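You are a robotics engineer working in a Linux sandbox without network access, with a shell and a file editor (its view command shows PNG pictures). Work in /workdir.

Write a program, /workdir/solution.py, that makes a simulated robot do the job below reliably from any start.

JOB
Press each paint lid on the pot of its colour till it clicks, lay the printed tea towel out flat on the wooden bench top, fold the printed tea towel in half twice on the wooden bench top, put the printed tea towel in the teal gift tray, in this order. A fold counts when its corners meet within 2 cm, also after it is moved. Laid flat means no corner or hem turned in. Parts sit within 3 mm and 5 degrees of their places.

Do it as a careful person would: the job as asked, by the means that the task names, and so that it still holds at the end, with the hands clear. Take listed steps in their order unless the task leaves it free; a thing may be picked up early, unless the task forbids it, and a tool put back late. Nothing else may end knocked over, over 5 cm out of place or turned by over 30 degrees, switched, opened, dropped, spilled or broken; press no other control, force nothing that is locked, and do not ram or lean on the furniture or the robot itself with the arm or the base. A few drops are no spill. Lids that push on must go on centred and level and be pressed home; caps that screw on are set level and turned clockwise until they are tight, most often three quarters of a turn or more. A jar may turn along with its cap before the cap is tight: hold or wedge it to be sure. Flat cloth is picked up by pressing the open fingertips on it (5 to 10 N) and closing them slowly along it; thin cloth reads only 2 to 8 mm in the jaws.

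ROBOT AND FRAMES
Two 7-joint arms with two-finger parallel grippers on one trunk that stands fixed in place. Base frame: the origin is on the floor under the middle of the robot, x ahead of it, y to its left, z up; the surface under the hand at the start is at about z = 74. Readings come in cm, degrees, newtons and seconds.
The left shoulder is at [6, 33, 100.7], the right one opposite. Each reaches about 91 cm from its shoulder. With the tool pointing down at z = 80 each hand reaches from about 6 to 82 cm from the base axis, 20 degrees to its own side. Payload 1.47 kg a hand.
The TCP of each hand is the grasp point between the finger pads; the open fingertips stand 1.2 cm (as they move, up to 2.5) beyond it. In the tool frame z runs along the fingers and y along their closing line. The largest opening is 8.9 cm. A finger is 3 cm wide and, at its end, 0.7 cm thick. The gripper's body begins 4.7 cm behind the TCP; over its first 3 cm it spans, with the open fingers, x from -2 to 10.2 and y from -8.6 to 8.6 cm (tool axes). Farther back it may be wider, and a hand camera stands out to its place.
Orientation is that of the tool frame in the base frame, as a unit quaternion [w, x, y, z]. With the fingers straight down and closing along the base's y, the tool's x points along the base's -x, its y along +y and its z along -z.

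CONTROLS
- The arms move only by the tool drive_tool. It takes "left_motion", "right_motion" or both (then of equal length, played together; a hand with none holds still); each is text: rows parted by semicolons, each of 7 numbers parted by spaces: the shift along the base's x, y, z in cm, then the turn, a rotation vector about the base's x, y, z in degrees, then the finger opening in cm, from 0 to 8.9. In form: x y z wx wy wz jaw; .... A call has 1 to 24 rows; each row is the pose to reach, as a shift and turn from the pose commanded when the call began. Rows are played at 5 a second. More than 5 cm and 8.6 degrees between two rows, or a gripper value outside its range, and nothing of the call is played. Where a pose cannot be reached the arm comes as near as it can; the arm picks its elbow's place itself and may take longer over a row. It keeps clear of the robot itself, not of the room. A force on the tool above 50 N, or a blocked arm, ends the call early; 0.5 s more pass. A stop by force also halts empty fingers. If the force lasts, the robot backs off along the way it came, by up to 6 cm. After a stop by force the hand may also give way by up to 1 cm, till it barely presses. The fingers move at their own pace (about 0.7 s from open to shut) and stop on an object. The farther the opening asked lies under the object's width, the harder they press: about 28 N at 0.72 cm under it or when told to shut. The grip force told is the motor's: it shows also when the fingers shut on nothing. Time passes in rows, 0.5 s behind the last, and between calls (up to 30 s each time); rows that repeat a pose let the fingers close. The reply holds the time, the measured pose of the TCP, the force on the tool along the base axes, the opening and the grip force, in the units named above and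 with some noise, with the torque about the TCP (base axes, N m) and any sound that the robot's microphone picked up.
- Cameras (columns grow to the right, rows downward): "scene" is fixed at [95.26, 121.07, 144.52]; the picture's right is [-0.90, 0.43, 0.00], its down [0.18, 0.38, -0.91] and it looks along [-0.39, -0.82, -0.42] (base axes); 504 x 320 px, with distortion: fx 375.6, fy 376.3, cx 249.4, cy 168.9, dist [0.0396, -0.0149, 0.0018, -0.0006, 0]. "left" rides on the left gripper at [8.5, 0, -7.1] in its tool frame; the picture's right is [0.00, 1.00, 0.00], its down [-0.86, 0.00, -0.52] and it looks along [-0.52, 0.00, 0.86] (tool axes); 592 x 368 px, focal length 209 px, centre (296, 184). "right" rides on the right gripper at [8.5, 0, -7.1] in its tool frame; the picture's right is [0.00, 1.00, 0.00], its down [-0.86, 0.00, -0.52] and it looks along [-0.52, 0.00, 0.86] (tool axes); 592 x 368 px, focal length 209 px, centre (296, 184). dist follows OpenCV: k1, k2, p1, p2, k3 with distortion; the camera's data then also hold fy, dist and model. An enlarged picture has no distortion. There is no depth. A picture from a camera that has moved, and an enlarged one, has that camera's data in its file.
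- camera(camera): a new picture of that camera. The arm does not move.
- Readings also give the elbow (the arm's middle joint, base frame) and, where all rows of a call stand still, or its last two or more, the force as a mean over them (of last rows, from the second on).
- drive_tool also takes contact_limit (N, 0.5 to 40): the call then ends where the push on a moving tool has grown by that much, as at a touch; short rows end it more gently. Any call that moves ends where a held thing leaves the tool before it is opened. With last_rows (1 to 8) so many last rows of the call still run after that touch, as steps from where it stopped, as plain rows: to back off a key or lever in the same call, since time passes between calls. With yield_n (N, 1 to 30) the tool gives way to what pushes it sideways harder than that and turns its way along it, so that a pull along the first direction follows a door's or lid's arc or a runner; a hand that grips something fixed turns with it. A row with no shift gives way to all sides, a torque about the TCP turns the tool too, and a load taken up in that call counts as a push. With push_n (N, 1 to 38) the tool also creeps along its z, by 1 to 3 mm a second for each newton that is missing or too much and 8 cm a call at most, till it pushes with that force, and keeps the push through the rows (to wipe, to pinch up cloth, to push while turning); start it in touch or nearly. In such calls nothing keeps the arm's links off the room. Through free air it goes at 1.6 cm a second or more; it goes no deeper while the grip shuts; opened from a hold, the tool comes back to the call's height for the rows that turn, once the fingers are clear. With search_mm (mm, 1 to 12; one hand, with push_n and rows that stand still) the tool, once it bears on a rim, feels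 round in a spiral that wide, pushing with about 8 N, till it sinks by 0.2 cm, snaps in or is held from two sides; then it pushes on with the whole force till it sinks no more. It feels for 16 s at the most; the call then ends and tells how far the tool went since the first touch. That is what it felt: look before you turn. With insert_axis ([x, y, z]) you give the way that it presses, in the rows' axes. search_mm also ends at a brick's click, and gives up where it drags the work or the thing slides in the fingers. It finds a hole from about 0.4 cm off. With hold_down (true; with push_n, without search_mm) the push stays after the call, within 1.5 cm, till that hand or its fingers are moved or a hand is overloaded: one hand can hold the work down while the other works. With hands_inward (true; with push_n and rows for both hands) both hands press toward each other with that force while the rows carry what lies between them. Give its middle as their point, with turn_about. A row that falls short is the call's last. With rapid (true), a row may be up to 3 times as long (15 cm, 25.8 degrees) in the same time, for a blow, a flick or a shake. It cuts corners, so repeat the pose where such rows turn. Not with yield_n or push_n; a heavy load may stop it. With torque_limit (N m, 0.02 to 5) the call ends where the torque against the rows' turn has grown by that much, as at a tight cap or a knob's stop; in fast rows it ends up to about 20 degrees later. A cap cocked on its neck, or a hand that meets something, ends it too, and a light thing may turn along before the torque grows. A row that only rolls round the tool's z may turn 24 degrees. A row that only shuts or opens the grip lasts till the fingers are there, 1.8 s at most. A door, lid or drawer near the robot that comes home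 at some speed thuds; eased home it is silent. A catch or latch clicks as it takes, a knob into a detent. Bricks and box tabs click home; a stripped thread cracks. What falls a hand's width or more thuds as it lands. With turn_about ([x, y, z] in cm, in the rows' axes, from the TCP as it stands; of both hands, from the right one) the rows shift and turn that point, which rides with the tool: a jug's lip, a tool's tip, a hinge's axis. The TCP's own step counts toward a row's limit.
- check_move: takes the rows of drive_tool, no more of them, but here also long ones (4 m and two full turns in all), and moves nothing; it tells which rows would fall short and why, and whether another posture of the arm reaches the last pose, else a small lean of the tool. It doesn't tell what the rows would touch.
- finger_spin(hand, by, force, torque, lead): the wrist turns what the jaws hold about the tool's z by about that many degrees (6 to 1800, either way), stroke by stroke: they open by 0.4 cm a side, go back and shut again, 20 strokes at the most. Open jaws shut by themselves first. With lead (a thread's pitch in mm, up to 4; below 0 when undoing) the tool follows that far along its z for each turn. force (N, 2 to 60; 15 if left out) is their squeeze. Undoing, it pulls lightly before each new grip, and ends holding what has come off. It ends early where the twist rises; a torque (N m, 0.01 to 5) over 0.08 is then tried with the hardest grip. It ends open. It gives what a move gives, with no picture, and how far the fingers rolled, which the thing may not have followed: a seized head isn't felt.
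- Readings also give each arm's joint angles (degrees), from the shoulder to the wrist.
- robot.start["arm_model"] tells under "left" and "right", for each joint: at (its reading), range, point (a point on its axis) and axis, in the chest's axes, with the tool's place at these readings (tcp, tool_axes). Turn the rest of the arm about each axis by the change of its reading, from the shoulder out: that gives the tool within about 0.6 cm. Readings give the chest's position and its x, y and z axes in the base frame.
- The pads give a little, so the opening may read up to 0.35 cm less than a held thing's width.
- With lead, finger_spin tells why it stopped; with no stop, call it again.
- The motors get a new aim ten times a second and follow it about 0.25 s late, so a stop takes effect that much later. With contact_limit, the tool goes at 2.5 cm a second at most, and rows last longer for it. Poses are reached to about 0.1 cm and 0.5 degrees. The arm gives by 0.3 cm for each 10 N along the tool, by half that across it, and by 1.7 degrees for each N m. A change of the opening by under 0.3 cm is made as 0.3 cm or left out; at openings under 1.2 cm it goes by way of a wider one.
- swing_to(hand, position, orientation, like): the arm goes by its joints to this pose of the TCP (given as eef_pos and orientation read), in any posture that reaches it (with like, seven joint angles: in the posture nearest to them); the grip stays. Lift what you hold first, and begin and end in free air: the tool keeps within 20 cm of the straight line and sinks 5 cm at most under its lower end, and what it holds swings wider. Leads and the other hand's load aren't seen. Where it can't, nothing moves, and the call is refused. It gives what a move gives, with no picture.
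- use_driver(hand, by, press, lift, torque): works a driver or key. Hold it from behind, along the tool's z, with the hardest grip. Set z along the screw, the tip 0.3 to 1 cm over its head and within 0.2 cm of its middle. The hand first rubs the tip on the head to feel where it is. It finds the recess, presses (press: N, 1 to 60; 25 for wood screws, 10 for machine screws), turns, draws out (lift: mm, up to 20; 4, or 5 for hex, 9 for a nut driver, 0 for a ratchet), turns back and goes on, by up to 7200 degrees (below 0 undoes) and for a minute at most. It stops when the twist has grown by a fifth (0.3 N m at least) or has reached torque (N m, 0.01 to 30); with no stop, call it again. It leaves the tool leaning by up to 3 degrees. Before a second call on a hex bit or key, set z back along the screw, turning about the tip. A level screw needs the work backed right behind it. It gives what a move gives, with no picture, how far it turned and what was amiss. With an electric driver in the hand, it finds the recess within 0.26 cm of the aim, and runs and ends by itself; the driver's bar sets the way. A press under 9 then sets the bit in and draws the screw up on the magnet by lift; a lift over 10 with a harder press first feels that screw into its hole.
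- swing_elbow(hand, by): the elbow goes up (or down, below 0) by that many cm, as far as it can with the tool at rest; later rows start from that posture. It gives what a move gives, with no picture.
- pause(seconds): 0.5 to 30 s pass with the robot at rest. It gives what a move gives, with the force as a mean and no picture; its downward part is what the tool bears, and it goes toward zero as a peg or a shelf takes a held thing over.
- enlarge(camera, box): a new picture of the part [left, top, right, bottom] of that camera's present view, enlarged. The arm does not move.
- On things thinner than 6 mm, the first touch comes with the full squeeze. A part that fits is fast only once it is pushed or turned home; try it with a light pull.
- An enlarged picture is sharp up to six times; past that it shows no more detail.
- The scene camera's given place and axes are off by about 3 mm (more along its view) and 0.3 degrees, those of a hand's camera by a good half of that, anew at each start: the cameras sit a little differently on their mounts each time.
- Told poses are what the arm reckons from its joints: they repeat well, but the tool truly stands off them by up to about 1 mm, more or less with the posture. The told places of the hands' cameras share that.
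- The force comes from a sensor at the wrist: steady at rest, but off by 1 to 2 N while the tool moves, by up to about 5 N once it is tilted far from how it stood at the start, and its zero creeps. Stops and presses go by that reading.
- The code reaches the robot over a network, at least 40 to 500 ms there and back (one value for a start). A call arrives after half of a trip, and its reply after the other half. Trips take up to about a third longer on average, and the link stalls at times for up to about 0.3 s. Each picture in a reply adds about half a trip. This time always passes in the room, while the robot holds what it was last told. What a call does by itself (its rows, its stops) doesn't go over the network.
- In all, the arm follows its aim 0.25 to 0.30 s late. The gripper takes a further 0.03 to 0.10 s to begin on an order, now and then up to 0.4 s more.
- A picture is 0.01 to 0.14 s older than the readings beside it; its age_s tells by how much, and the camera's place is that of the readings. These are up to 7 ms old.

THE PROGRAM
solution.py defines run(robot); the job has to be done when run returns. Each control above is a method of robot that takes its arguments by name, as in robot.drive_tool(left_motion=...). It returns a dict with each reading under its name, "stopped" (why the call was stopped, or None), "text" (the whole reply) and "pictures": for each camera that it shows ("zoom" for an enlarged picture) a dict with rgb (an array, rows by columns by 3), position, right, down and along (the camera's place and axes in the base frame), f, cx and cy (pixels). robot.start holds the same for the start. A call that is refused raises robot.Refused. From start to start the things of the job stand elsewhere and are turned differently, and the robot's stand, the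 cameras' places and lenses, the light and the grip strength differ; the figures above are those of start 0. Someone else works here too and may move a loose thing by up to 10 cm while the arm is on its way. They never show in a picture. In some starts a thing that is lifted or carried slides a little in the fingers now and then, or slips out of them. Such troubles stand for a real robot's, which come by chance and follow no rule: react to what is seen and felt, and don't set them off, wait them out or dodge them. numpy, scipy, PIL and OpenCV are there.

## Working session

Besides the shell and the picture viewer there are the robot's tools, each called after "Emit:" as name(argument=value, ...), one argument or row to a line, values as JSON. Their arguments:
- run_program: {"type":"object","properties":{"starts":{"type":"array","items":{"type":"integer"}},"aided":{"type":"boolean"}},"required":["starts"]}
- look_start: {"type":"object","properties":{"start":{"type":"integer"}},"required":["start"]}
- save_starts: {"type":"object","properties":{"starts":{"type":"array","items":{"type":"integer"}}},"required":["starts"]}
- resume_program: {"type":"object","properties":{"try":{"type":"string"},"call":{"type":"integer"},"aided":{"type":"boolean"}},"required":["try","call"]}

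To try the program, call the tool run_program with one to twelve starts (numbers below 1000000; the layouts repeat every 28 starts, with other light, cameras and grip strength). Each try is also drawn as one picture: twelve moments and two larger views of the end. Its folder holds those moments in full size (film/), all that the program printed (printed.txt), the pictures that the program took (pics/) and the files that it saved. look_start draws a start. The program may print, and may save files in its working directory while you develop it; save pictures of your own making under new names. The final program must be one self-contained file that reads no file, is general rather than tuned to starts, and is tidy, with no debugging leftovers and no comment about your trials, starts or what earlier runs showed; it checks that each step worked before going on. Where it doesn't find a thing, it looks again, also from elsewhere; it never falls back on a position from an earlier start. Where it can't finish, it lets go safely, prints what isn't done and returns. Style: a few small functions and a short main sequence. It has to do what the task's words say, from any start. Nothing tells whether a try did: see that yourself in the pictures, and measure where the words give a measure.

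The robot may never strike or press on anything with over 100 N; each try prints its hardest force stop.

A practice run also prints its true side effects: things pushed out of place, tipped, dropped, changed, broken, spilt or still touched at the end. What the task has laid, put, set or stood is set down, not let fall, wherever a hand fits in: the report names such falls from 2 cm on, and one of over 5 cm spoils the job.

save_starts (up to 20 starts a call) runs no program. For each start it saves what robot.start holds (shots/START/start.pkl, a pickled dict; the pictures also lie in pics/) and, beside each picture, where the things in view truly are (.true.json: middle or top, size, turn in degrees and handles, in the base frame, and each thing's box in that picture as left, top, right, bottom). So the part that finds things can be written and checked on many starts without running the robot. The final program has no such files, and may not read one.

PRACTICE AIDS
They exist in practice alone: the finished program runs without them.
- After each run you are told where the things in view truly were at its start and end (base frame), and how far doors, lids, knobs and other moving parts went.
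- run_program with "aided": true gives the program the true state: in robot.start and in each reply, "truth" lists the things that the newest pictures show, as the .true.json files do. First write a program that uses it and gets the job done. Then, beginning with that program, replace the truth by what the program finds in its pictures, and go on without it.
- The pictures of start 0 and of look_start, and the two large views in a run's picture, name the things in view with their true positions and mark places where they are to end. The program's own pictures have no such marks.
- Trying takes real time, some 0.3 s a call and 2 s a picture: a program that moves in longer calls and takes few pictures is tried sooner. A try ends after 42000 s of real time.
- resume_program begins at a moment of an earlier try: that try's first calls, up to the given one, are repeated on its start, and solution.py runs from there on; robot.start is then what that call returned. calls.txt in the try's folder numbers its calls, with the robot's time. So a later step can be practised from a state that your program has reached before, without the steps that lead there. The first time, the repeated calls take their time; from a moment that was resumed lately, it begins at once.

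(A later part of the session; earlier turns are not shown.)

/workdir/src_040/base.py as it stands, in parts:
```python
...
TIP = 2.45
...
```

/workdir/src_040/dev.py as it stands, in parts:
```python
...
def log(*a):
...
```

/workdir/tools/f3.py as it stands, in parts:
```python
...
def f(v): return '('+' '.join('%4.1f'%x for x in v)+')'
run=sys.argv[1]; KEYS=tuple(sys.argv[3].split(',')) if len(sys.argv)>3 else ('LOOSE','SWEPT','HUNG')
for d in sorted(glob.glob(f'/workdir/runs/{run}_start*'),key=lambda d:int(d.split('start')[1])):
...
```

Emit:
run_program(
  starts=[449,452,455,461,468,472,473,475,477,480,483,489],
  aided=true,
)

```text
start 449: the program ran to its end; ended at 875 s after 472 calls; force stops 1, the hardest at 74 N; side effects: none; picture: runs/040_start449/film.png
truly, at the start (base frame, cm): red paint lid middle [42.4, -52.3, 75.5], turned -168.0 degrees; yellow paint lid middle [56.9, -65.4, 74.6], turned -110.0 degrees; green paint lid middle [33.5, -46.1, 74.6], turned -35.0 degrees; blue paint lid middle [44.1, -61.1, 74.6], turned 162.0 degrees; orange paint lid middle [50.0, -47.0, 75.5], turned 10.0 degrees; black paint lid middle [43.1, -36.4, 74.6], turned -105.0 degrees; printed tea towel middle [77.2, 37.0, 76.0], its own corners [[81.7, 43.6, 74.1], [74.3, 42.7, 74.1], [78.6, 38.8, 74.8], [80.2, 42.9, 75.3]], 21% lying open; wooden bench top top [72.3, -12.8, 74.0], turned 90.0 degrees; towel tray top [44.8, 27.6, 74.4], turned -88.0 degrees; lid board middle [46.3, -49.8, 74.4], turned -90.0 degrees; paint set middle [65.3, -48.8, 76.1], turned -90.0 degrees; teal gift tray middle [44.8, 27.6, 75.7], turned -88.0 degrees
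truly, at the end (base frame, cm): red paint lid middle [42.4, -52.3, 75.5], turned -168.0 degrees; yellow paint lid middle [56.9, -65.4, 74.6], turned -110.0 degrees; green paint lid middle [33.5, -46.1, 74.6], turned -35.0 degrees; blue paint lid middle [44.1, -61.1, 74.6], turned 162.0 degrees; orange paint lid middle [50.0, -47.0, 75.5], turned 10.0 degrees; black paint lid middle [43.1, -36.4, 74.6], turned -105.0 degrees; printed tea towel middle [45.9, 31.3, 76.3], its own corners [[45.0, 33.4, 74.5], [52.6, 38.2, 74.5], [46.9, 36.4, 74.5], [46.4, 33.7, 74.5]], 18% lying open; wooden bench top top [72.3, -12.8, 74.0], turned 90.0 degrees; towel tray top [44.8, 27.6, 74.4], turned -88.0 degrees; teal gift tray middle [44.8, 27.6, 75.7], turned -88.0 degrees

start 452: the program ran to its end; ended at 954 s after 467 calls; force stops 0; side effects: none; picture: runs/040_start452/film.png
truly, at the start (base frame, cm): red paint lid middle [57.3, -68.1, 74.6], turned 81.0 degrees; yellow paint lid middle [45.7, -68.9, 74.6], turned -160.0 degrees; green paint lid middle [34.9, -58.0, 75.5], turned 90.0 degrees; blue paint lid middle [51.5, -39.7, 74.6], turned -115.0 degrees; orange paint lid middle [50.6, -51.9, 75.5], turned 167.0 degrees; black paint lid middle [41.9, -59.1, 75.5], turned -94.0 degrees; printed tea towel middle [67.7, 31.5, 76.0], its own corners [[72.5, 37.9, 74.1], [65.1, 37.4, 74.1], [69.2, 33.1, 74.7], [71.0, 37.3, 75.3]], 21% lying open; wooden bench top top [67.3, -17.8, 74.0], turned 90.0 degrees; towel tray top [40.8, 24.3, 74.4], turned -94.0 degrees; teal gift tray middle [40.8, 24.3, 75.7], turned -94.0 degrees; lid board middle [41.3, -54.8, 74.4], turned -90.0 degrees; paint set middle [60.3, -53.8, 76.1], turned -90.0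 degrees
truly, at the end (base frame, cm): red paint lid middle [57.3, -68.1, 74.6], turned 81.0 degrees; yellow paint lid middle [45.7, -68.9, 74.6], turned -160.0 degrees; green paint lid middle [34.9, -58.0, 75.5], turned 90.0 degrees; blue paint lid middle [51.4, -39.8, 74.6], turned -115.0 degrees; orange paint lid middle [50.6, -51.9, 75.5], turned 167.0 degrees; black paint lid middle [41.9, -59.1, 75.5], turned -94.0 degrees; printed tea towel middle [46.3, -15.5, 74.3], its own corners [[58.5, -32.1, 75.4], [56.9, 1.5, 75.7], [55.2, 1.2, 75.6], [57.5, -31.8, 74.7]], 50% lying open; wooden bench top top [67.3, -17.8, 74.0], turned 90.0 degrees; towel tray top [40.8, 24.3, 74.4], turned -94.0 degrees; teal gift tray middle [40.8, 24.3, 75.7], turned -94.0 degrees

start 455: the program ran to its end; ended at 845 s after 461 calls; force stops 0; side effects: none; picture: runs/040_start455/film.png
truly, at the start (base frame, cm): red paint lid middle [56.6, -78.6, 74.6], turned 113.0 degrees; yellow paint lid middle [36.4, -53.1, 74.6], turned 44.0 degrees; green paint lid middle [43.4, -80.9, 74.6], turned 101.0 degrees; blue paint lid middle [45.4, -61.9, 75.5], turned 69.0 degrees; orange paint lid middle [35.4, -60.8, 75.5], turned 28.0 degrees; black paint lid middle [30.9, -71.1, 75.1], turned 18.0 degrees; printed tea towel middle [69.6, 17.8, 76.0], its own corners [[73.3, 24.9, 74.1], [66.0, 23.2, 74.1], [70.7, 19.8, 74.8], [71.8, 24.1, 75.3]], 21% lying open; wooden bench top top [67.3, -27.8, 74.0], turned 90.0 degrees; towel tray top [42.1, 11.2, 74.4], turned -91.0 degrees; lid board middle [41.3, -64.8, 74.4], turned -90.0 degrees; teal gift tray middle [42.1, 11.2, 75.7], turned -91.0 degrees
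truly, at the end (base frame, cm): red paint lid middle [56.6, -78.6, 74.6], turned 113.0 degrees; yellow paint lid middle [36.6, -53.0, 74.6], turned 44.0 degrees; green paint lid middle [43.4, -80.9, 74.6], turned 101.0 degrees; blue paint lid middle [45.4, -61.9, 75.5], turned 69.0 degrees; orange paint lid middle [35.4, -60.8, 75.5], turned 28.0 degrees; black paint lid middle [30.9, -71.1, 75.1], turned 18.0 degrees; printed tea towel middle [59.5, -19.1, 74.4], its own corners [[79.1, 1.8, 74.8], [81.0, -32.0, 74.2], [35.4, -35.1, 74.1], [44.1, -25.7, 74.9]], 70% lying open; wooden bench top top [67.3, -27.8, 74.0], turned 90.0 degrees; towel tray top [42.1, 11.2, 74.4], turned -91.0 degrees

start 461: the program ran to its end; ended at 914 s after 505 calls; force stops 0; side effects: none; picture: runs/040_start461/film.png
truly, at the start (base frame, cm): red paint lid middle [44.7, -54.8, 74.6], turned -45.0 degrees; yellow paint lid middle [22.2, -28.8, 74.6], turned -169.0 degrees; green paint lid middle [29.9, -46.0, 75.5], turned -41.0 degrees; blue paint lid middle [31.4, -27.4, 74.6], turned 94.0 degrees; orange paint lid middle [29.6, -53.0, 74.6], turned 85.0 degrees; black paint lid middle [32.6, -37.2, 75.5], turned -173.0 degrees; printed tea towel middle [63.6, 40.9, 76.0], its own corners [[66.8, 48.2, 74.1], [59.8, 46.1, 74.1], [64.6, 43.0, 74.8], [65.5, 47.3, 75.3]], 21% lying open; wooden bench top top [62.3, -2.8, 74.0], turned 90.0 degrees; towel tray top [36.1, 39.4, 74.4], turned -94.0 degrees; paint set middle [55.3, -38.8, 76.1], turned -90.0 degrees; lid board middle [36.3, -39.8, 74.4], turned -90.0 degrees
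truly, at the end (base frame, cm): red paint lid middle [44.7, -54.8, 74.6], turned -45.0 degrees; yellow paint lid middle [22.2, -28.8, 74.6], turned -169.0 degrees; green paint lid middle [29.9, -46.0, 75.5], turned -41.0 degrees; blue paint lid middle [32.8, -28.3, 74.6], turned 62.0 degrees; black paint lid middle [32.6, -37.2, 75.5], turned -173.0 degrees; printed tea towel middle [37.0, 39.3, 74.8], its own corners [[46.9, 51.1, 74.9], [47.2, 50.0, 74.6], [45.6, 50.0, 75.4], [45.6, 50.5, 74.5]], 26% lying open; wooden bench top top [62.3, -2.8, 74.0], turned 90.0 degrees; towel tray top [36.1, 39.4, 74.4], turned -94.0 degrees

start 468: the program ran to its end; ended at 815 s after 466 calls; force stops 0; side effects: none; picture: runs/040_start468/film.png
truly, at the start (base frame, cm): red paint lid middle [38.6, -46.7, 75.5], turned 157.0 degrees; yellow paint lid middle [27.2, -64.2, 74.6], turned 158.0 degrees; green paint lid middle [45.4, -44.8, 75.3], turned 11.0 degrees; blue paint lid middle [43.3, -54.0, 75.5], turned 9.0 degrees; orange paint lid middle [26.3, -47.2, 75.3], turned -168.0 degrees; black paint lid middle [23.5, -57.1, 74.6], turned -3.0 degrees; printed tea towel middle [62.5, 30.0, 76.0], its own corners [[67.8, 36.0, 74.1], [60.4, 36.1, 74.1], [64.1, 31.7, 74.8], [66.2, 35.6, 75.3]], 21% lying open; wooden bench top top [62.3, -12.8, 74.0], turned 90.0 degrees; towel tray top [34.6, 30.4, 74.4], turned -91.0 degrees; teal gift tray middle [34.6, 30.4, 75.7], turned -91.0 degrees; lid board middle [36.3, -49.8, 74.4], turned -90.0 degrees; paint set middle [55.3, -48.8, 76.1], turned -90.0 degrees
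truly, at the end (base frame, cm): red paint lid middle [38.6, -46.7, 75.5], turned 157.0 degrees; yellow paint lid middle [27.2, -64.2, 74.6], turned 158.0 degrees; green paint lid middle [45.4, -44.8, 75.3], turned 11.0 degrees; blue paint lid middle [43.3, -54.0, 75.5], turned 9.0 degrees; orange paint lid middle [26.3, -47.2, 75.3], turned -168.0 degrees; black paint lid middle [23.5, -57.1, 74.6], turned -3.0 degrees; printed tea towel middle [37.3, 30.2, 76.2], its own corners [[38.5, 40.3, 74.8], [38.3, 36.4, 74.5], [36.7, 37.4, 74.6], [45.1, 38.4, 75.0]], 22% lying open; wooden bench top top [62.3, -12.8, 74.0], turned 90.0 degrees; towel tray top [34.6, 30.4, 74.4], turned -91.0 degrees

start 472: the program ran to its end; ended at 863 s after 494 calls; force stops 0; side effects: none; picture: runs/040_start472/film.png
truly, at the start (base frame, cm): red paint lid middle [43.4, -45.1, 75.5], turned -151.0 degrees; yellow paint lid middle [27.1, -66.1, 74.6], turned 152.0 degrees; green paint lid middle [30.4, -48.8, 75.5], turned 130.0 degrees; blue paint lid middle [49.6, -63.5, 74.6], turned -60.0 degrees; orange paint lid middle [27.2, -42.2, 75.1], turned -1.0 degrees; black paint lid middle [36.3, -62.8, 74.6], turned -109.0 degrees; printed tea towel middle [63.2, 34.3, 76.0], its own corners [[67.9, 40.7, 74.1], [60.5, 40.2, 74.1], [64.6, 36.1, 74.8], [66.4, 40.2, 75.3]], 21% lying open; wooden bench top top [62.3, -12.8, 74.0], turned 90.0 degrees; towel tray top [35.1, 28.4, 74.4], turned -92.0 degrees; teal gift tray middle [35.1, 28.4, 75.7], turned -92.0 degrees; lid board middle [37.6, -48.7, 74.4], turned -86.0 degrees; paint set middle [55.3, -48.8, 76.1], turned -90.0 degrees
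truly, at the end (base frame, cm): red paint lid middle [43.4, -45.1, 75.5], turned -151.0 degrees; yellow paint lid middle [27.1, -66.1, 74.6], turned 152.0 degrees; green paint lid middle [30.4, -48.8, 75.5], turned 130.0 degrees; blue paint lid middle [49.6, -63.5, 74.6], turned -60.0 degrees; orange paint lid middle [27.2, -42.2, 75.1], turned -1.0 degrees; black paint lid middle [36.3, -62.8, 74.6], turned -109.0 degrees; printed tea towel middle [54.6, -8.7, 74.6], its own corners [[74.0, 4.7, 74.6], [72.0, -23.1, 74.4], [26.6, -14.2, 74.1], [37.7, 9.2, 74.9]], 75% lying open; wooden bench top top [62.3, -12.8, 74.0], turned 90.0 degrees; towel tray top [35.1, 28.4, 74.4], turned -92.0 degrees

start 473: the program ran to its end; ended at 861 s after 413 calls; force stops 0; side effects: none; picture: runs/040_start473/film.png
truly, at the start (base frame, cm): red paint lid middle [54.8, -43.3, 75.5], turned -3.0 degrees; yellow paint lid middle [40.5, -25.8, 74.6], turned -162.0 degrees; green paint lid middle [47.1, -43.0, 75.5], turned 147.0 degrees; blue paint lid middle [49.2, -54.5, 74.6], turned -170.0 degrees; orange paint lid middle [41.4, -56.8, 74.6], turned 84.0 degrees; black paint lid middle [40.8, -46.7, 75.3], turned 82.0 degrees; printed tea towel middle [76.2, 46.7, 76.0], its own corners [[81.1, 53.1, 74.1], [73.6, 52.7, 74.1], [77.7, 48.5, 74.8], [79.5, 52.5, 75.3]], 21% lying open; wooden bench top top [72.3, -2.8, 74.0], turned 90.0 degrees; towel tray top [44.9, 37.5, 74.4], turned -88.0 degrees; teal gift tray middle [44.9, 37.5, 75.7], turned -88.0 degrees; lid board middle [46.3, -39.8, 74.4], turned -90.0 degrees; paint set middle [65.3, -38.8, 76.1], turned -90.0 degrees
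truly, at the end (base frame, cm): red paint lid middle [54.8, -43.3, 75.5], turned -3.0 degrees; yellow paint lid middle [42.8, -27.6, 74.6], turned 179.0 degrees; green paint lid middle [47.1, -43.0, 75.5], turned 147.0 degrees; blue paint lid middle [49.2, -54.5, 74.6], turned -170.0 degrees; orange paint lid middle [41.4, -56.8, 74.6], turned 84.0 degrees; black paint lid middle [40.8, -46.7, 75.3], turned 82.0 degrees; printed tea towel middle [59.2, -3.8, 74.2], its own corners [[84.2, 14.2, 74.7], [84.3, -19.7, 74.1], [35.3, -21.5, 74.1], [35.3, 12.6, 75.0]], 99% lying open; wooden bench top top [72.3, -2.8, 74.0], turned 90.0 degrees; towel tray top [44.9, 37.5, 74.4], turned -88.0 degrees; teal gift tray middle [44.9, 37.5, 75.7], turned -88.0 degrees

start 475: the program ran to its end; ended at 856 s after 429 calls; force stops 0; side effects: none; picture: runs/040_start475/film.png
truly, at the start (base frame, cm): red paint lid middle [34.8, -36.2, 74.6], turned -83.0 degrees; yellow paint lid middle [43.3, -57.4, 75.2], turned -153.0 degrees; green paint lid middle [36.7, -56.8, 75.1], turned 102.0 degrees; blue paint lid middle [52.8, -54.6, 75.5], turned 87.0 degrees; orange paint lid middle [52.1, -45.6, 75.5], turned 80.0 degrees; black paint lid middle [66.6, -63.4, 74.6], turned 56.0 degrees; printed tea towel middle [75.0, 35.4, 76.0], its own corners [[80.6, 41.1, 74.1], [73.2, 41.6, 74.1], [76.7, 36.9, 74.8], [79.0, 40.8, 75.2]], 21% lying open; wooden bench top top [72.3, -12.8, 74.0], turned 90.0 degrees; towel tray top [45.1, 26.6, 74.4], turned -93.0 degrees; teal gift tray middle [45.1, 26.6, 75.7], turned -93.0 degrees; lid board middle [46.3, -49.8, 74.4], turned -90.0 degrees
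truly, at the end (base frame, cm): red paint lid middle [34.8, -36.2, 74.6], turned -83.0 degrees; yellow paint lid middle [43.3, -57.4, 75.2], turned -153.0 degrees; green paint lid middle [36.7, -56.8, 75.1], turned 102.0 degrees; blue paint lid middle [52.8, -54.6, 75.5], turned 87.0 degrees; orange paint lid middle [52.1, -45.6, 75.5], turned 80.0 degrees; black paint lid middle [66.6, -63.4, 74.6], turned 56.0 degrees; printed tea towel middle [72.9, -26.3, 75.7], its own corners [[69.2, -17.6, 74.5], [85.0, -28.1, 74.1], [86.0, -34.1, 74.3], [67.8, -16.7, 74.1]], 23% lying open; wooden bench top top [72.3, -12.8, 74.0], turned 90.0 degrees; towel tray top [45.1, 26.6, 74.4], turned -93.0 degrees; teal gift tray middle [45.1, 26.6, 75.7], turned -93.0 degrees

start 477: the program ran to its end; ended at 785 s after 449 calls; force stops 0; side effects: none; picture: runs/040_start477/film.png
truly, at the start (base frame, cm): red paint lid middle [42.4, -52.3, 75.5], turned -168.0 degrees; yellow paint lid middle [56.9, -65.4, 74.6], turned -110.0 degrees; green paint lid middle [33.5, -46.1, 74.6], turned -35.0 degrees; blue paint lid middle [44.1, -61.1, 74.6], turned 162.0 degrees; orange paint lid middle [50.0, -47.0, 75.5], turned 10.0 degrees; black paint lid middle [43.1, -36.4, 74.6], turned -105.0 degrees; printed tea towel middle [77.2, 37.0, 76.0], its own corners [[81.7, 43.6, 74.1], [74.3, 42.7, 74.1], [78.6, 38.8, 74.8], [80.2, 42.9, 75.3]], 21% lying open; wooden bench top top [72.3, -12.8, 74.0], turned 90.0 degrees; towel tray top [44.8, 27.6, 74.4], turned -88.0 degrees; teal gift tray middle [44.8, 27.6, 75.7], turned -88.0 degrees; lid board middle [46.3, -49.8, 74.4], turned -90.0 degrees
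truly, at the end (base frame, cm): red paint lid middle [42.4, -52.3, 75.5], turned -168.0 degrees; yellow paint lid middle [56.9, -65.4, 74.6], turned -110.0 degrees; green paint lid middle [33.5, -46.1, 74.6], turned -35.0 degrees; blue paint lid middle [44.1, -61.1, 74.6], turned 162.0 degrees; orange paint lid middle [50.0, -47.0, 75.5], turned 10.0 degrees; black paint lid middle [43.1, -36.4, 74.6], turned -105.0 degrees; printed tea towel middle [51.1, -12.4, 74.3], its own corners [[65.3, -28.1, 75.4], [60.8, 6.2, 74.1], [60.7, 5.4, 75.4], [64.4, -28.5, 74.4]], 51% lying open; wooden bench top top [72.3, -12.8, 74.0], turned 90.0 degrees; towel tray top [44.8, 27.6, 74.4], turned -88.0 degrees; teal gift tray middle [44.8, 27.6, 75.7], turned -88.0 degrees

start 480: the program ran to its end; ended at 941 s after 413 calls; force stops 0; side effects: none; picture: runs/040_start480/film.png
truly, at the start (base frame, cm): red paint lid middle [57.3, -68.1, 74.6], turned 81.0 degrees; yellow paint lid middle [45.7, -68.9, 74.6], turned -160.0 degrees; green paint lid middle [34.9, -58.0, 75.5], turned 90.0 degrees; blue paint lid middle [51.5, -39.7, 74.6], turned -115.0 degrees; orange paint lid middle [50.6, -51.9, 75.5], turned 167.0 degrees; black paint lid middle [41.9, -59.1, 75.5], turned -93.0 degrees; printed tea towel middle [67.7, 31.5, 76.0], its own corners [[72.5, 37.9, 74.1], [65.1, 37.4, 74.1], [69.1, 33.1, 74.7], [71.0, 37.3, 75.3]], 21% lying open; wooden bench top top [67.3, -17.8, 74.0], turned 90.0 degrees; towel tray top [40.8, 24.3, 74.4], turned -94.0 degrees; lid board middle [41.3, -54.8, 74.4], turned -90.0 degrees; teal gift tray middle [40.8, 24.3, 75.7], turned -94.0 degrees; paint set middle [60.3, -53.8, 76.1], turned -90.0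 degrees
truly, at the end (base frame, cm): red paint lid middle [57.3, -68.1, 74.6], turned 81.0 degrees; yellow paint lid middle [45.7, -68.9, 74.6], turned -160.0 degrees; green paint lid middle [34.9, -58.0, 75.5], turned 90.0 degrees; blue paint lid middle [52.9, -40.9, 74.6], turned -135.0 degrees; orange paint lid middle [50.6, -51.9, 75.5], turned 167.0 degrees; black paint lid middle [41.9, -59.1, 75.5], turned -93.0 degrees; printed tea towel middle [54.9, -13.8, 74.2], its own corners [[79.8, -29.7, 74.5], [79.6, -1.4, 74.6], [32.6, -10.3, 74.2], [30.7, -29.5, 74.1]], 83% lying open; wooden bench top top [67.3, -17.8, 74.0], turned 90.0 degrees; towel tray top [40.8, 24.3, 74.4], turned -94.0 degrees; teal gift tray middle [40.8, 24.3, 75.7], turned -94.0 degrees

start 483: the program ran to its end; ended at 872 s after 455 calls; force stops 0; side effects: none; picture: runs/040_start483/film.png
truly, at the start (base frame, cm): red paint lid middle [56.6, -78.6, 74.6], turned 113.0 degrees; yellow paint lid middle [36.3, -53.1, 74.6], turned 44.0 degrees; green paint lid middle [43.4, -80.9, 74.6], turned 101.0 degrees; blue paint lid middle [45.4, -61.9, 75.5], turned 69.0 degrees; orange paint lid middle [35.4, -60.8, 75.5], turned 28.0 degrees; black paint lid middle [30.8, -71.1, 75.1], turned 17.0 degrees; printed tea towel middle [69.6, 17.8, 76.0], its own corners [[73.3, 24.8, 74.1], [66.1, 23.2, 74.1], [70.7, 19.8, 74.8], [71.8, 24.1, 75.3]], 21% lying open; wooden bench top top [67.3, -27.8, 74.0], turned 90.0 degrees; towel tray top [42.1, 11.2, 74.4], turned -91.0 degrees; teal gift tray middle [42.1, 11.2, 75.7], turned -91.0 degrees; lid board middle [41.3, -64.8, 74.4], turned -90.0 degrees
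truly, at the end (base frame, cm): red paint lid middle [56.6, -78.6, 74.6], turned 113.0 degrees; yellow paint lid middle [36.3, -53.0, 74.6], turned 42.0 degrees; green paint lid middle [43.4, -80.9, 74.6], turned 101.0 degrees; blue paint lid middle [45.4, -61.9, 75.5], turned 69.0 degrees; orange paint lid middle [35.4, -60.8, 75.5], turned 28.0 degrees; black paint lid middle [30.8, -71.1, 75.1], turned 17.0 degrees; printed tea towel middle [34.7, -32.9, 75.2], its own corners [[46.6, -50.3, 75.0], [47.0, -43.6, 75.3], [31.6, -4.8, 74.1], [42.5, -28.4, 74.1]], 35% lying open; wooden bench top top [67.3, -27.8, 74.0], turned 90.0 degrees; towel tray top [42.1, 11.2, 74.4], turned -91.0 degrees

start 489: the program ran to its end; ended at 906 s after 470 calls; force stops 0; side effects: none; picture: runs/040_start489/film.png
truly, at the start (base frame, cm): red paint lid middle [44.7, -54.8, 74.6], turned -45.0 degrees; yellow paint lid middle [22.2, -28.8, 74.6], turned -169.0 degrees; green paint lid middle [29.9, -46.0, 75.5], turned -41.0 degrees; blue paint lid middle [31.4, -27.4, 74.6], turned 94.0 degrees; orange paint lid middle [29.6, -53.0, 74.6], turned 85.0 degrees; black paint lid middle [32.6, -37.2, 75.5], turned -173.0 degrees; printed tea towel middle [63.6, 40.9, 76.0], its own corners [[66.8, 48.2, 74.1], [59.8, 46.1, 74.1], [64.6, 43.0, 74.8], [65.5, 47.3, 75.3]], 21% lying open; wooden bench top top [62.3, -2.8, 74.0], turned 90.0 degrees; towel tray top [36.1, 39.4, 74.4], turned -94.0 degrees; paint set middle [55.3, -38.8, 76.1], turned -90.0 degrees; lid board middle [36.3, -39.8, 74.4], turned -90.0 degrees; teal gift tray middle [36.1, 39.4, 75.7], turned -94.0 degrees
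truly, at the end (base frame, cm): red paint lid middle [44.7, -54.8, 74.6], turned -45.0 degrees; yellow paint lid middle [22.2, -28.8, 74.6], turned -169.0 degrees; green paint lid middle [29.9, -46.0, 75.5], turned -41.0 degrees; blue paint lid middle [31.6, -27.6, 74.6], turned 90.0 degrees; orange paint lid middle [29.6, -53.0, 74.6], turned 85.0 degrees; black paint lid middle [32.6, -37.2, 75.5], turned -173.0 degrees; printed tea towel middle [54.3, 2.8, 74.2], its own corners [[33.0, 24.3, 74.7], [28.7, -8.8, 76.8], [75.6, -17.9, 74.1], [75.7, 13.6, 74.2]], 95% lying open; wooden bench top top [62.3, -2.8, 74.0], turned 90.0 degrees; towel tray top [36.1, 39.4, 74.4], turned -94.0 degrees
```

```bash
cd /workdir; sed -i "s/('LOOSE','SWEPT','HUNG')/('LOOSE','SWEPT','HUNG','CORNERS 1')/" tools/f3.py; python tools/f3.py 040
```

```text
== 449 [] 3109 s
    flat2 z( 0.2  0.6  0.6  1.6) T0.28/0.2 F1 R( 2.5  0.1) L( 0.5  0.5) z( 0.4  1.5  1.3  1.5)
    SETBACK stopped in row 1 (right hand): the held thing left the tool; the commanded pose is now the measured one ['fold_along', 'iron', 'carry']
    CHECK attempt 1 right False
    flat5 z( 0.5  0.1  0.5  1.6) T0.24/0.24 F1 R( 2.6  0.3) L(-0.3  1.8) z( 0.1  1.6  1.9  0.6)
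    F1 R( 1.7  0.3) L(-0.3  1.8) z( 0.1  1.8  2.0  0.6)
    LOOSE  ( 0.7 -1.2  0.1) ( 0.6 -0.0  1.3) ( 0.1  0.3  1.3) (-1.5  1.0  1.3) xy 3.1 3d 3.3 F0.16/0.24 T0.24/0.48
    SWEPT  ( 0.5 -1.2  0.1) ( 0.5  0.4  0.7) ( 0.5  0.2  0.8) (-1.4  0.8  0.6) xy 2.8 3d 2.8
    HUNG   (-0.5 -1.5  0.6) ( 0.0  0.5  0.0) ( 0.7  0.5  0.3) (-0.2  0.7  0.6) xy 2.3 3d 2.4 T0.48/0.36
    LOOSE  (-0.3 -0.5  0.1) ( 0.0  0.2  0.9) ( 0.8 -0.0  1.0) (-0.6  0.4  1.1) xy 1.5 3d 1.5
    SWEPT  (-0.6 -1.0  0.1) (-0.2 -0.0  0.6) ( 0.8 -0.0  0.7) ( 0.0  1.1  0.1) xy 2.2 3d 2.2
    SETBACK stopped in row 4 (left hand): the force on the tool passed its limit at 74 N (the readings are from after the stop); the commanded pose is now
    CHECK attempt 2 bad True
== 452 [] 3198 s
    flat2 z( 1.6  1.3  0.5  1.6) T0.23/0.2 F1 R( 7.8 -0.1) L( 1.1  1.9) z( 1.5  1.1  3.1  1.3)
    SETBACK stopped in row 1 (right hand): the held thing left the tool; the commanded pose is now the measured one ['fold_along', 'iron', 'carry']
    CHECK attempt 1 bad True
    flat3 z( 1.5  0.1  0.1  2.0) T0.23/0.29 F1 R( 2.4 -1.3) L( 0.1  1.8) z( 1.2  1.5  2.0  1.3)
    F1 R( 2.2 -1.6) L(-0.2  1.8) z( 1.2  1.5  2.0  1.3)
    LOOSE  ( 0.9 -1.1  0.6) (-1.6  0.6  0.7) ( 1.2 -0.3  0.4) (-0.4  0.9  1.8) xy 3.0 3d 3.0 T0.29/0.65
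    SETBACK stopped in row 1 (left hand): the held thing left the tool; the commanded pose is now the measured one ['finish', 'smooth', 'iron', 'carry']
    CHECK attempt 2 always False
    flat3 z( 1.6  1.0  0.1  1.7) T0.23/0.23 F1 R( 1.0  0.2) L( 1.6  0.2) z( 1.3  0.6  1.4  1.6)
    SETBACK stopped in row 1 (right hand): the held thing left the tool; the commanded pose is now the measured one ['fold_along', 'iron', 'carry']
    CHECK attempt 3 right True
== 455 [] 3149 s
    flat2 z( 1.1  0.1  0.6  1.6) T0.23/0.27 F1 R( 1.5 -0.2) L(-0.6  1.3) z( 0.1  1.2  1.0  1.0)
    LOOSE  ( 0.8  0.3  0.1) (-0.7  0.9  1.1) (-0.1 -2.2  2.9) (-0.1  0.9  1.8) xy 3.2 3d 3.9 T0.23/0.31
    SWEPT  ( 1.0  0.3  0.1) (-0.6  0.9  1.2) (-0.0 -2.5  3.1) (-0.3  1.2  1.7) xy 3.7 3d 4.2
    SWEPT  (-0.8  1.3  0.1) (-1.8  1.9  0.5) ( 0.7 -2.3  0.2) ( 1.9 -1.0  0.1) xy 4.8 3d 4.8
    HUNG   (-1.6 -1.5  0.0) (-2.0 -1.3  0.9) ( 1.4  1.0  1.9) ( 2.2  1.9  3.0) xy 5.3 3d 5.9 T0.39/0.35
    LOOSE  (-1.6  0.5  0.1) (-2.2  0.0  0.9) ( 1.2  0.1  0.4) ( 2.4 -0.7  0.7) xy 4.7 3d 4.7
    SWEPT  (-1.5  0.1  0.1) (-1.8 -0.0  0.3) ( 1.7  0.2  0.5) ( 1.7 -0.2  0.6) xy 3.4 3d 3.4
    CHECK attempt 1 always False
    flat3 z( 1.3  0.2  0.1  0.2) T0.23/0.23 F1 R( 0.2 -2.7) L( 1.8  0.2) z( 0.9  1.7  2.1  0.1)
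    SETBACK stopped in row 1 (right hand): the held thing left the tool; the commanded pose is now the measured one ['fold_along', 'iron', 'carry']
    CHECK attempt 2 right True
== 461 [] 3156 s
    flat2 z( 0.7  0.8  0.6  1.4) T0.25/0.25 F1 R( 0.8  0.5) L( 0.3  0.5) z( 0.1  0.4  0.9  0.8)
    SETBACK stopped in row 1 (left hand): the held thing left the tool; the commanded pose is now the measured one ['fold_along', 'iron', 'carry']
    CHECK attempt 1 right True
    flat2 z( 0.3  0.1  0.2  0.9) SETBACK a hand fell short ['spread', 'take_edge', 'close_on', 'stroke', 'carry']
    flat3 z( 0.3  0.1  0.2  0.9) T0.25/1.0 F1 R( 0.1 -0.8) L( 1.7  0.3) z( 0.2  1.4  2.4  0.7)
    SETBACK stopped in row 1 (right hand): the held thing left the tool; the commanded pose is now the measured one ['fold_along', 'iron', 'carry']
    CHECK attempt 2 bad False
    flat2 z( 0.1  0.1  0.1  0.1) T0.28/0.25 F1 R( 1.1 -1.1) L( 1.7  0.1) z( 0.2  2.0  1.7  0.1)
    LOOSE  ( 0.5 -0.8  0.2) ( 0.9  0.3  1.2) ( 0.0  0.3  0.8) (-1.5  0.1  1.7) xy 2.4 3d 2.6 T0.28/0.4
    SWEPT  (-0.1 -0.7  0.1) ( 0.5  0.4  0.5) (-0.3  0.7  0.3) (-0.1 -0.3  1.1) xy 1.4 3d 1.4
    HUNG   ( 0.1 -2.0  1.1) ( 0.2  1.1  0.1) (-0.6  0.1  0.0) ( 0.4  0.9  2.2) xy 3.1 3d 3.3 T0.35/0.47
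    LOOSE  (-0.1 -0.7  0.1) ( 0.6  0.6  0.5) (-0.8  1.0  0.1) ( 0.4 -0.9  0.8) xy 2.2 3d 2.3
    SWEPT  ( 0.1 -0.7  0.1) ( 0.7  0.6  0.5) (-0.4  0.9  0.2) (-0.4 -0.7  1.0) xy 1.7 3d 1.8
    CHECK attempt 3 always True
== 468 [] 3093 s
    flat2 z( 1.4  0.2  1.2  1.6) T0.22/0.25 F1 R( 0.2 -0.0) L(-1.8  1.1) z( 0.1  1.5  0.3  0.5)
    SETBACK stopped in row 1 (right hand): the held thing left the tool; the commanded pose is now the measured one ['fold_along', 'iron', 'carry']
    CHECK attempt 1 bad False
    flat4 z( 1.3  1.1  0.1  0.1) T0.25/0.25 F1 R(-0.2 -0.8) L( 0.0  0.9) z( 1.4  1.1  1.6  0.1)
    LOOSE  ( 0.5 -0.4  1.1) ( 0.3  0.6  0.7) ( 1.0  0.2  0.8) (-1.7 -0.5  2.2) xy 2.8 3d 3.1 T0.32/0.36
    SWEPT  ( 0.1  0.1  0.7) (-0.5  1.1  0.3) ( 1.1 -0.4  1.3) (-0.8 -0.8  2.9) xy 2.2 3d 3.2
    HUNG   (-0.4  0.1  1.1) (-1.0 -0.6  0.0) ( 1.3 -1.5  0.5) ( 0.2  1.9  2.9) xy 3.6 3d 4.3 T1.04/0.4
    LOOSE  (-0.2 -0.5  0.7) (-1.6  0.6  0.1) ( 1.6  1.3  0.5) ( 0.1 -1.4  1.8) xy 3.3 3d 3.4
    SWEPT  (-0.4 -1.1  0.7) (-1.7 -0.1  0.1) ( 1.2  0.9  0.5) ( 0.9  0.4  2.6) xy 3.1 3d 3.6
    CHECK attempt 2 always True
== 472 [] 3174 s
    flat2 z( 0.6  0.1  1.0  1.6) T0.19/0.27 F1 R( 1.6 -0.5) L( 0.3  0.5) z( 0.4  1.7  0.7  0.8)
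    LOOSE  ( 1.5 -0.4  0.1) ( 0.6 -0.2  0.8) (-0.8  0.4  1.9) (-1.5  0.2  0.7) xy 3.1 3d 3.1 F1.16/0.27 F0.24/1.16 T0.32/0.43
    SWEPT  (-0.7  0.3  0.1) (-1.5  0.4  0.8) ( 1.1 -0.2  0.7) ( 0.9 -0.4  0.9) xy 2.7 3d 2.7
    HUNG   (-0.1 -1.3  0.0) (-1.1 -0.7  0.6) ( 0.4  0.7  0.9) ( 0.9  1.4  2.2) xy 2.9 3d 3.6 T0.51/0.43
    LOOSE  (-0.4  0.6  0.1) (-1.1 -0.0  0.3) ( 0.8  0.1  0.2) ( 0.9 -0.8  0.8) xy 2.1 3d 2.2
    SWEPT  (-0.9  0.5  0.1) (-1.5 -0.0  0.3) ( 0.4  0.6  0.2) ( 2.0 -1.0  0.2) xy 3.6 3d 3.6
    CHECK attempt 1 always True
    flat2 z( 1.2  0.1  0.5  1.6) T0.24/0.27 F1 R( 1.7 -0.1) L( 0.4  0.6) z( 0.9  1.9  1.2  1.0)
    SETBACK stopped in row 1 (left hand): the held thing left the tool; the commanded pose is now the measured one ['fold_along', 'iron', 'carry']
    CHECK attempt 2 right False
== 473 [] 3227 s
    flat2 z( 0.7  1.4  0.6  1.6) T0.24/0.2 F1 R( 1.2 -1.0) L( 0.5  0.4) z( 0.1  0.2  1.2  1.4)
    SETBACK stopped in row 1 (left hand): the held thing left the tool; the commanded pose is now the measured one ['fold_along', 'iron', 'carry']
    CHECK attempt 1 right False
    flat3 z( 0.9  0.5  0.3  0.9) T0.29/0.29 F1 R(-0.9 -0.9) L( 1.4  0.4) z( 0.7  2.3  1.9  0.5)
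    SETBACK stopped in row 1 (right hand): the held thing left the tool; the commanded pose is now the measured one ['fold_along', 'iron', 'carry']
    CHECK attempt 2 bad True
    flat2 z( 0.1  0.1  1.0  0.7) Traceback (most recent call last):
== 475 [] 3047 s
    flat3 z( 0.8  0.2  0.1  1.6) T0.22/0.22 F1 R( 0.5 -0.7) L(-0.1  0.6) z( 0.6  2.0  1.9  0.6)
    SETBACK stopped in row 1 (right hand): the held thing left the tool; the commanded pose is now the measured one ['fold_along', 'iron', 'carry']
    CHECK attempt 1 bad True
    flat4 z( 0.1  0.4  0.1  1.3) T0.18/0.18 F1 R( 0.6 -0.7) L( 0.6 -0.4) z( 0.1  1.2  1.5  1.2)
    LOOSE  ( 1.8 -0.2  0.1) ( 1.1  0.6  0.6) ( 0.2 -0.7  3.5) (-3.2  0.4  1.2) xy 5.0 3d 5.2 T0.33/0.22
    SETBACK stopped in row 1 (left hand): the held thing left the tool; the commanded pose is now the measured one ['finish', 'smooth', 'iron', 'carry']
    CHECK attempt 2 always False
== 477 [] 3083 s
    flat3 z( 1.6  0.1  0.1  1.6) T0.29/0.25 F1 R( 0.7 -0.4) L(-0.2  0.6) z( 0.8  1.7  1.3  1.0)
    LOOSE  ( 0.3  0.1  0.7) ( 0.4 -0.1  1.2) ( 0.0  0.3  3.3) (-0.8 -0.3  3.0) xy 1.2 3d 2.6 T0.25/1.04
    SETBACK stopped in row 1 (left hand): the held thing left the tool; the commanded pose is now the measured one ['finish', 'smooth', 'iron', 'carry']
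    CHECK attempt 1 always False
    flat3 z( 1.6  2.0  0.1  0.3) T0.25/0.21 F1 R( 2.6 -0.0) L( 0.3  0.6) z( 1.4  0.3  1.3  0.1)
    SETBACK stopped in row 1 (left hand): the held thing left the tool; the commanded pose is now the measured one ['fold_along', 'iron', 'carry']
    CHECK attempt 2 right True
== 480 [] 3594 s
    flat5 z( 1.3  1.0  0.5  1.6) T0.28/0.24 F1 R( 1.3  0.3) L( 0.2  0.8) z( 1.2  0.6  1.2  1.4)
    SETBACK stopped in row 1 (left hand): the held thing left the tool; the commanded pose is now the measured one ['fold_along', 'iron', 'carry']
    CHECK attempt 1 right True
== 483 [] 3224 s
    flat2 z( 0.3  0.2  0.4  1.6) T0.24/0.24 F1 R( 1.4 -0.7) L( 0.3  0.7) z( 0.1  2.2  1.5  1.4)
    SETBACK stopped in row 1 (right hand): the held thing left the tool; the commanded pose is now the measured one ['fold_along', 'iron', 'carry']
    CHECK attempt 1 bad False
    flat3 z( 1.5  0.5  0.1  1.5) T0.24/0.2 F1 R( 2.2 -0.0) L( 3.7  1.8) z( 1.3  1.2  0.7  1.6)
    SETBACK stopped in row 1 (left hand): the held thing left the tool; the commanded pose is now the measured one ['fold_along', 'iron', 'carry']
    CHECK attempt 2 always True
== 489 [] 3273 s
    flat10 z( 0.1  0.9  0.5  0.1) T0.27/0.2 F1 R( 1.5 -0.8) L( 3.1  1.2) z( 0.1  0.6  2.0  0.1)
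    SETBACK stopped in row 1 (left hand): the held thing left the tool; the commanded pose is now the measured one ['fold_along', 'iron', 'carry']
    CHECK attempt 1 always True
```

```bash
cd /workdir; cat > tools/seq.sh <<'E'
#!/bin/sh
for d in /workdir/runs/$1_start*; do echo "== ${d##*start}"; grep -E "^(VIEW_flat|SETBACK|FETCHED|TIP|EARS|COMBED|HUNG|END |NOTE|Traceback|CHECK attempt|RELAX)" $d/log.txt | awk '{k=$1; if(k=="VIEW_flat") printf " V%s:%s/%s/%.2f", $2,substr($3,1,1),$4,$5; else if(k=="CHECK") printf "\n  "; else if(k=="TIP") printf " T%.0f",$3; else if(k=="SETBACK") printf " [%s %s %s %s %s %s %s]",$2,$3,$4,$5,$6,$7,$8; else if(k=="NOTE") printf " %s",$2; else if(k=="RELAX") printf " R%s",substr($2,1,1); else printf " %s",substr(k,1,1)}' | cut -c1-700; echo; done
E
chmod +x tools/seq.sh; tools/seq.sh 040 | grep -v '^$'
```

```text
== 449
   V0:F/None/0.36 F T48 E U27.2/4.4/-0.03 C V1:T/90/1.04 U30.9/2.1/0.00 C V2:T/90/1.03 [stopped in row 1 (right hand): the]
   Rl V0:F/None/0.53 T30 T35 T49 E U28.0/8.3/0.15 C V1:F/90/0.80 [stopped in row 1 (right hand): the] Rl V2:F/False/0.32 T42 T50 E U27.2/7.3/-0.12 C V3:F/90/0.86 U26.1/8.0/0.01 C Rl V4:F/90/1.01 U30.9/0.6/0.01 C V5:T/90/1.04 H E [stopped in row 4 (left hand): the]
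   V0:F/None/0.19 T
== 452
   V0:F/None/0.37 F T57 E U32.1/5.2/0.06 C Rl V1:F/90/0.96 U30.9/1.5/0.00 C V2:T/90/1.06 [stopped in row 1 (right hand): the] Rl
   V0:F/None/0.50 T55 E E U28.7/4.7/0.08 C V1:F/None/0.72 T53 E U28.0/5.8/-0.06 C Rl V2:F/90/0.90 U29.7/6.2/0.00 C V3:T/90/1.04 [stopped in row 1 (left hand): the]
   V0:F/None/0.26 T42 E U29.7/8.9/-0.21 C Rl V1:F/90/1.03 U30.9/5.1/0.01 C V2:F/90/0.98 U30.9/2.5/0.01 C V3:T/90/1.05 [stopped in row 1 (right hand): the]
   Rl V0:F/None/0.53 T
== 455
   V0:F/None/0.23 F T52 E U30.5/4.8/0.13 C V1:F/90/0.94 U30.9/3.5/0.00 C V2:T/90/1.05 H E E
   Rr V0:F/None/0.28 F T54 E U30.4/5.0/0.13 C V1:F/90/0.93 U30.9/4.4/0.00 C V2:F/90/1.05 U30.9/9.0/0.00 C V3:T/90/1.04 [stopped in row 1 (right hand): the]
   V0:F/None/0.53 T40 T42 T51 E E U30.4/9.4/0.13 C V1:F/None/0.75 T
== 461
   V0:F/None/0.25 F T51 E U30.9/5.9/-0.16 C V1:T/90/1.06 U30.9/1.3/0.01 C V2:T/90/1.08 [stopped in row 1 (left hand): the]
   V0:F/None/0.55 T33 T31 T54 E [stopped in row 7 (left hand): the] V1:F/None/0.16 T30 T53 E U28.6/6.0/0.04 C V2:T/90/1.05 [a hand fell short ['spread', 'take_edge', 'close_on',] Rl V3:T/False/1.05 [stopped in row 1 (right hand): the]
   V0:F/None/0.54 T53 E U33.3/0.1/0.00 C Rl V1:F/22/0.91 U30.9/4.3/0.00 C V2:T/90/1.07 H E E
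   V0:F/None/0.28 T
== 468
   V0:F/None/0.22 F T56 E E U32.8/6.6/-0.13 C V1:T/90/1.04 U30.9/1.6/0.00 C Rl V2:T/90/1.05 [stopped in row 1 (right hand): the]
   V0:F/None/0.54 T28 T29 T44 E E [the fingers did not get the corner] Rl V1:F/None/0.38 T52 T52 E E E U33.3/-0.2/0.00 C Rl V2:F/None/0.38 T50 E U30.4/8.6/0.18 C Rl V3:F/90/0.84 U30.9/3.9/-0.01 C V4:T/90/1.04 H E E
   V0:F/None/0.43 T
== 472
   V0:F/None/0.37 F T49 E U33.3/3.1/-0.05 C V1:T/90/1.01 U30.9/3.4/0.01 C Rl V2:T/90/1.07 H E E
   V0:F/None/0.26 F T52 E U31.4/5.5/0.06 C Rl V1:F/90/0.90 U30.9/1.1/0.01 C V2:T/90/1.06 [stopped in row 1 (left hand): the]
   Rl V0:F/None/0.54 T29 T31 T42 T55 E [stopped in row 1 (right hand): the] V1:F/None/0.45 T56 E U25.9/5.2/0.00 C V2:F/90/0.80 T
== 473
   V0:F/None/0.24 F T54 E U33.3/6.4/-0.07 C V1:F/90/1.02 U30.9/3.7/0.00 C V2:T/90/1.06 [stopped in row 1 (left hand): the]
   Rl V0:F/None/0.54 T53 E E [the fingers did not get the corner] V1:F/None/0.65 T49 E U32.1/6.3/-0.10 C Rl V2:F/90/1.06 U28.5/0.4/-0.01 C V3:T/90/1.06 [stopped in row 1 (right hand): the] Rl
   V0:F/None/0.54 T28 T53 E E [the fingers did not get the corner] V1:F/None/0.35 T42 T53 E U28.5/5.9/-0.15 C V2:T/90/1.04 T
== 475
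   V0:F/None/0.27 F T55 E U30.6/5.9/0.00 C V1:F/90/0.87 U25.5/5.5/0.03 C Rl V2:F/90/0.91 U25.6/5.5/0.00 C V3:T/90/1.07 [stopped in row 1 (right hand): the] Rl
   V0:F/None/0.54 T52 E U29.7/4.5/-0.09 C V1:F/None/0.89 T44 E U29.3/4.9/0.00 C V2:F/90/0.81 U27.1/12.3/0.01 C V3:F/90/0.94 U30.9/2.4/0.00 C V4:T/90/1.04 [stopped in row 1 (left hand): the]
   V0:F/None/0.26 T31 T30 [no two opposite corners found ['spread', 'take_diagonal']] V1:F/None/0.23 T
== 477
   V0:F/None/0.30 F T53 E E [the fingers did not get the corner] V1:F/None/0.47 T51 T51 E E U33.3/5.1/-0.04 C V2:T/90/1.05 U30.9/1.2/-0.01 C V3:T/90/1.06 [stopped in row 1 (left hand): the]
   V0:F/None/0.29 [no two opposite corners found ['spread', 'take_diagonal']] V1:F/None/0.28 T33 T52 E U28.0/8.8/0.10 C V2:F/90/0.95 U30.9/3.5/0.00 C V3:T/90/1.06 [stopped in row 1 (left hand): the]
   Rl V0:F/None/0.54 T
== 480
   V0:F/None/0.38 F T40 T46 E U33.3/0.6/0.00 C V1:F/None/0.80 T36 T42 T45 E E [the fingers did not get the corner] V2:F/None/0.28 T41 T52 E U33.3/2.6/-0.06 C Rl V3:F/None/0.86 T48 E U30.9/11.5/-0.07 C V4:T/90/1.04 U30.9/4.8/0.00 C Rl V5:T/90/1.05 [stopped in row 1 (left hand): the]
   V0:F/None/0.53 T40 T50 E U29.7/5.9/-0.01 C V1:F/90/0.87 T
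== 483
   V0:F/None/0.22 F T56 E U30.4/7.2/0.10 C V1:F/90/0.97 U28.5/7.3/-0.01 C V2:T/90/1.05 [stopped in row 1 (right hand): the] Rl
   V0:F/None/0.54 T37 T42 T53 E E U34.1/0.1/0.02 C V1:F/None/0.49 T33 T50 E U28.4/9.4/0.01 C V2:F/90/0.93 U30.9/4.1/0.00 C V3:T/90/1.03 [stopped in row 1 (left hand): the]
   Rl V0:F/None/0.53 T34 T36 T51 E E [the fingers did not get the corner] V1:F/None/0.36 T
== 489
   V0:F/None/0.22 F T47 E E [the fingers did not get the corner] V1:F/None/0.57 T52 [stopped in row 7 (right hand): the] V2:F/None/0.39 T51 E U29.3/8.7/-0.12 C V3:F/90/1.02 U30.9/2.6/0.00 C V4:F/90/1.04 U30.9/2.5/0.01 C Rl V5:F/90/0.99 U30.9/2.1/-0.01 C Rl V6:F/False/1.04 T51 E U25.5/8.6/-0.07 C V7:F/None/0.73 T50 E U33.3/0.2/0.00 C V8:F/None/0.85 T45 E U30.9/8.2/-0.20 C Rl V9:T/90/1.02 U30.9/4.0/0.01 C V10:T/90/1.03 [stopped in row 1 (left hand): the]
   V0:F/None/0.53 T30 T31 T47 E U32.1/9.2/-0.19 C V1:F/90/0.99 T
```

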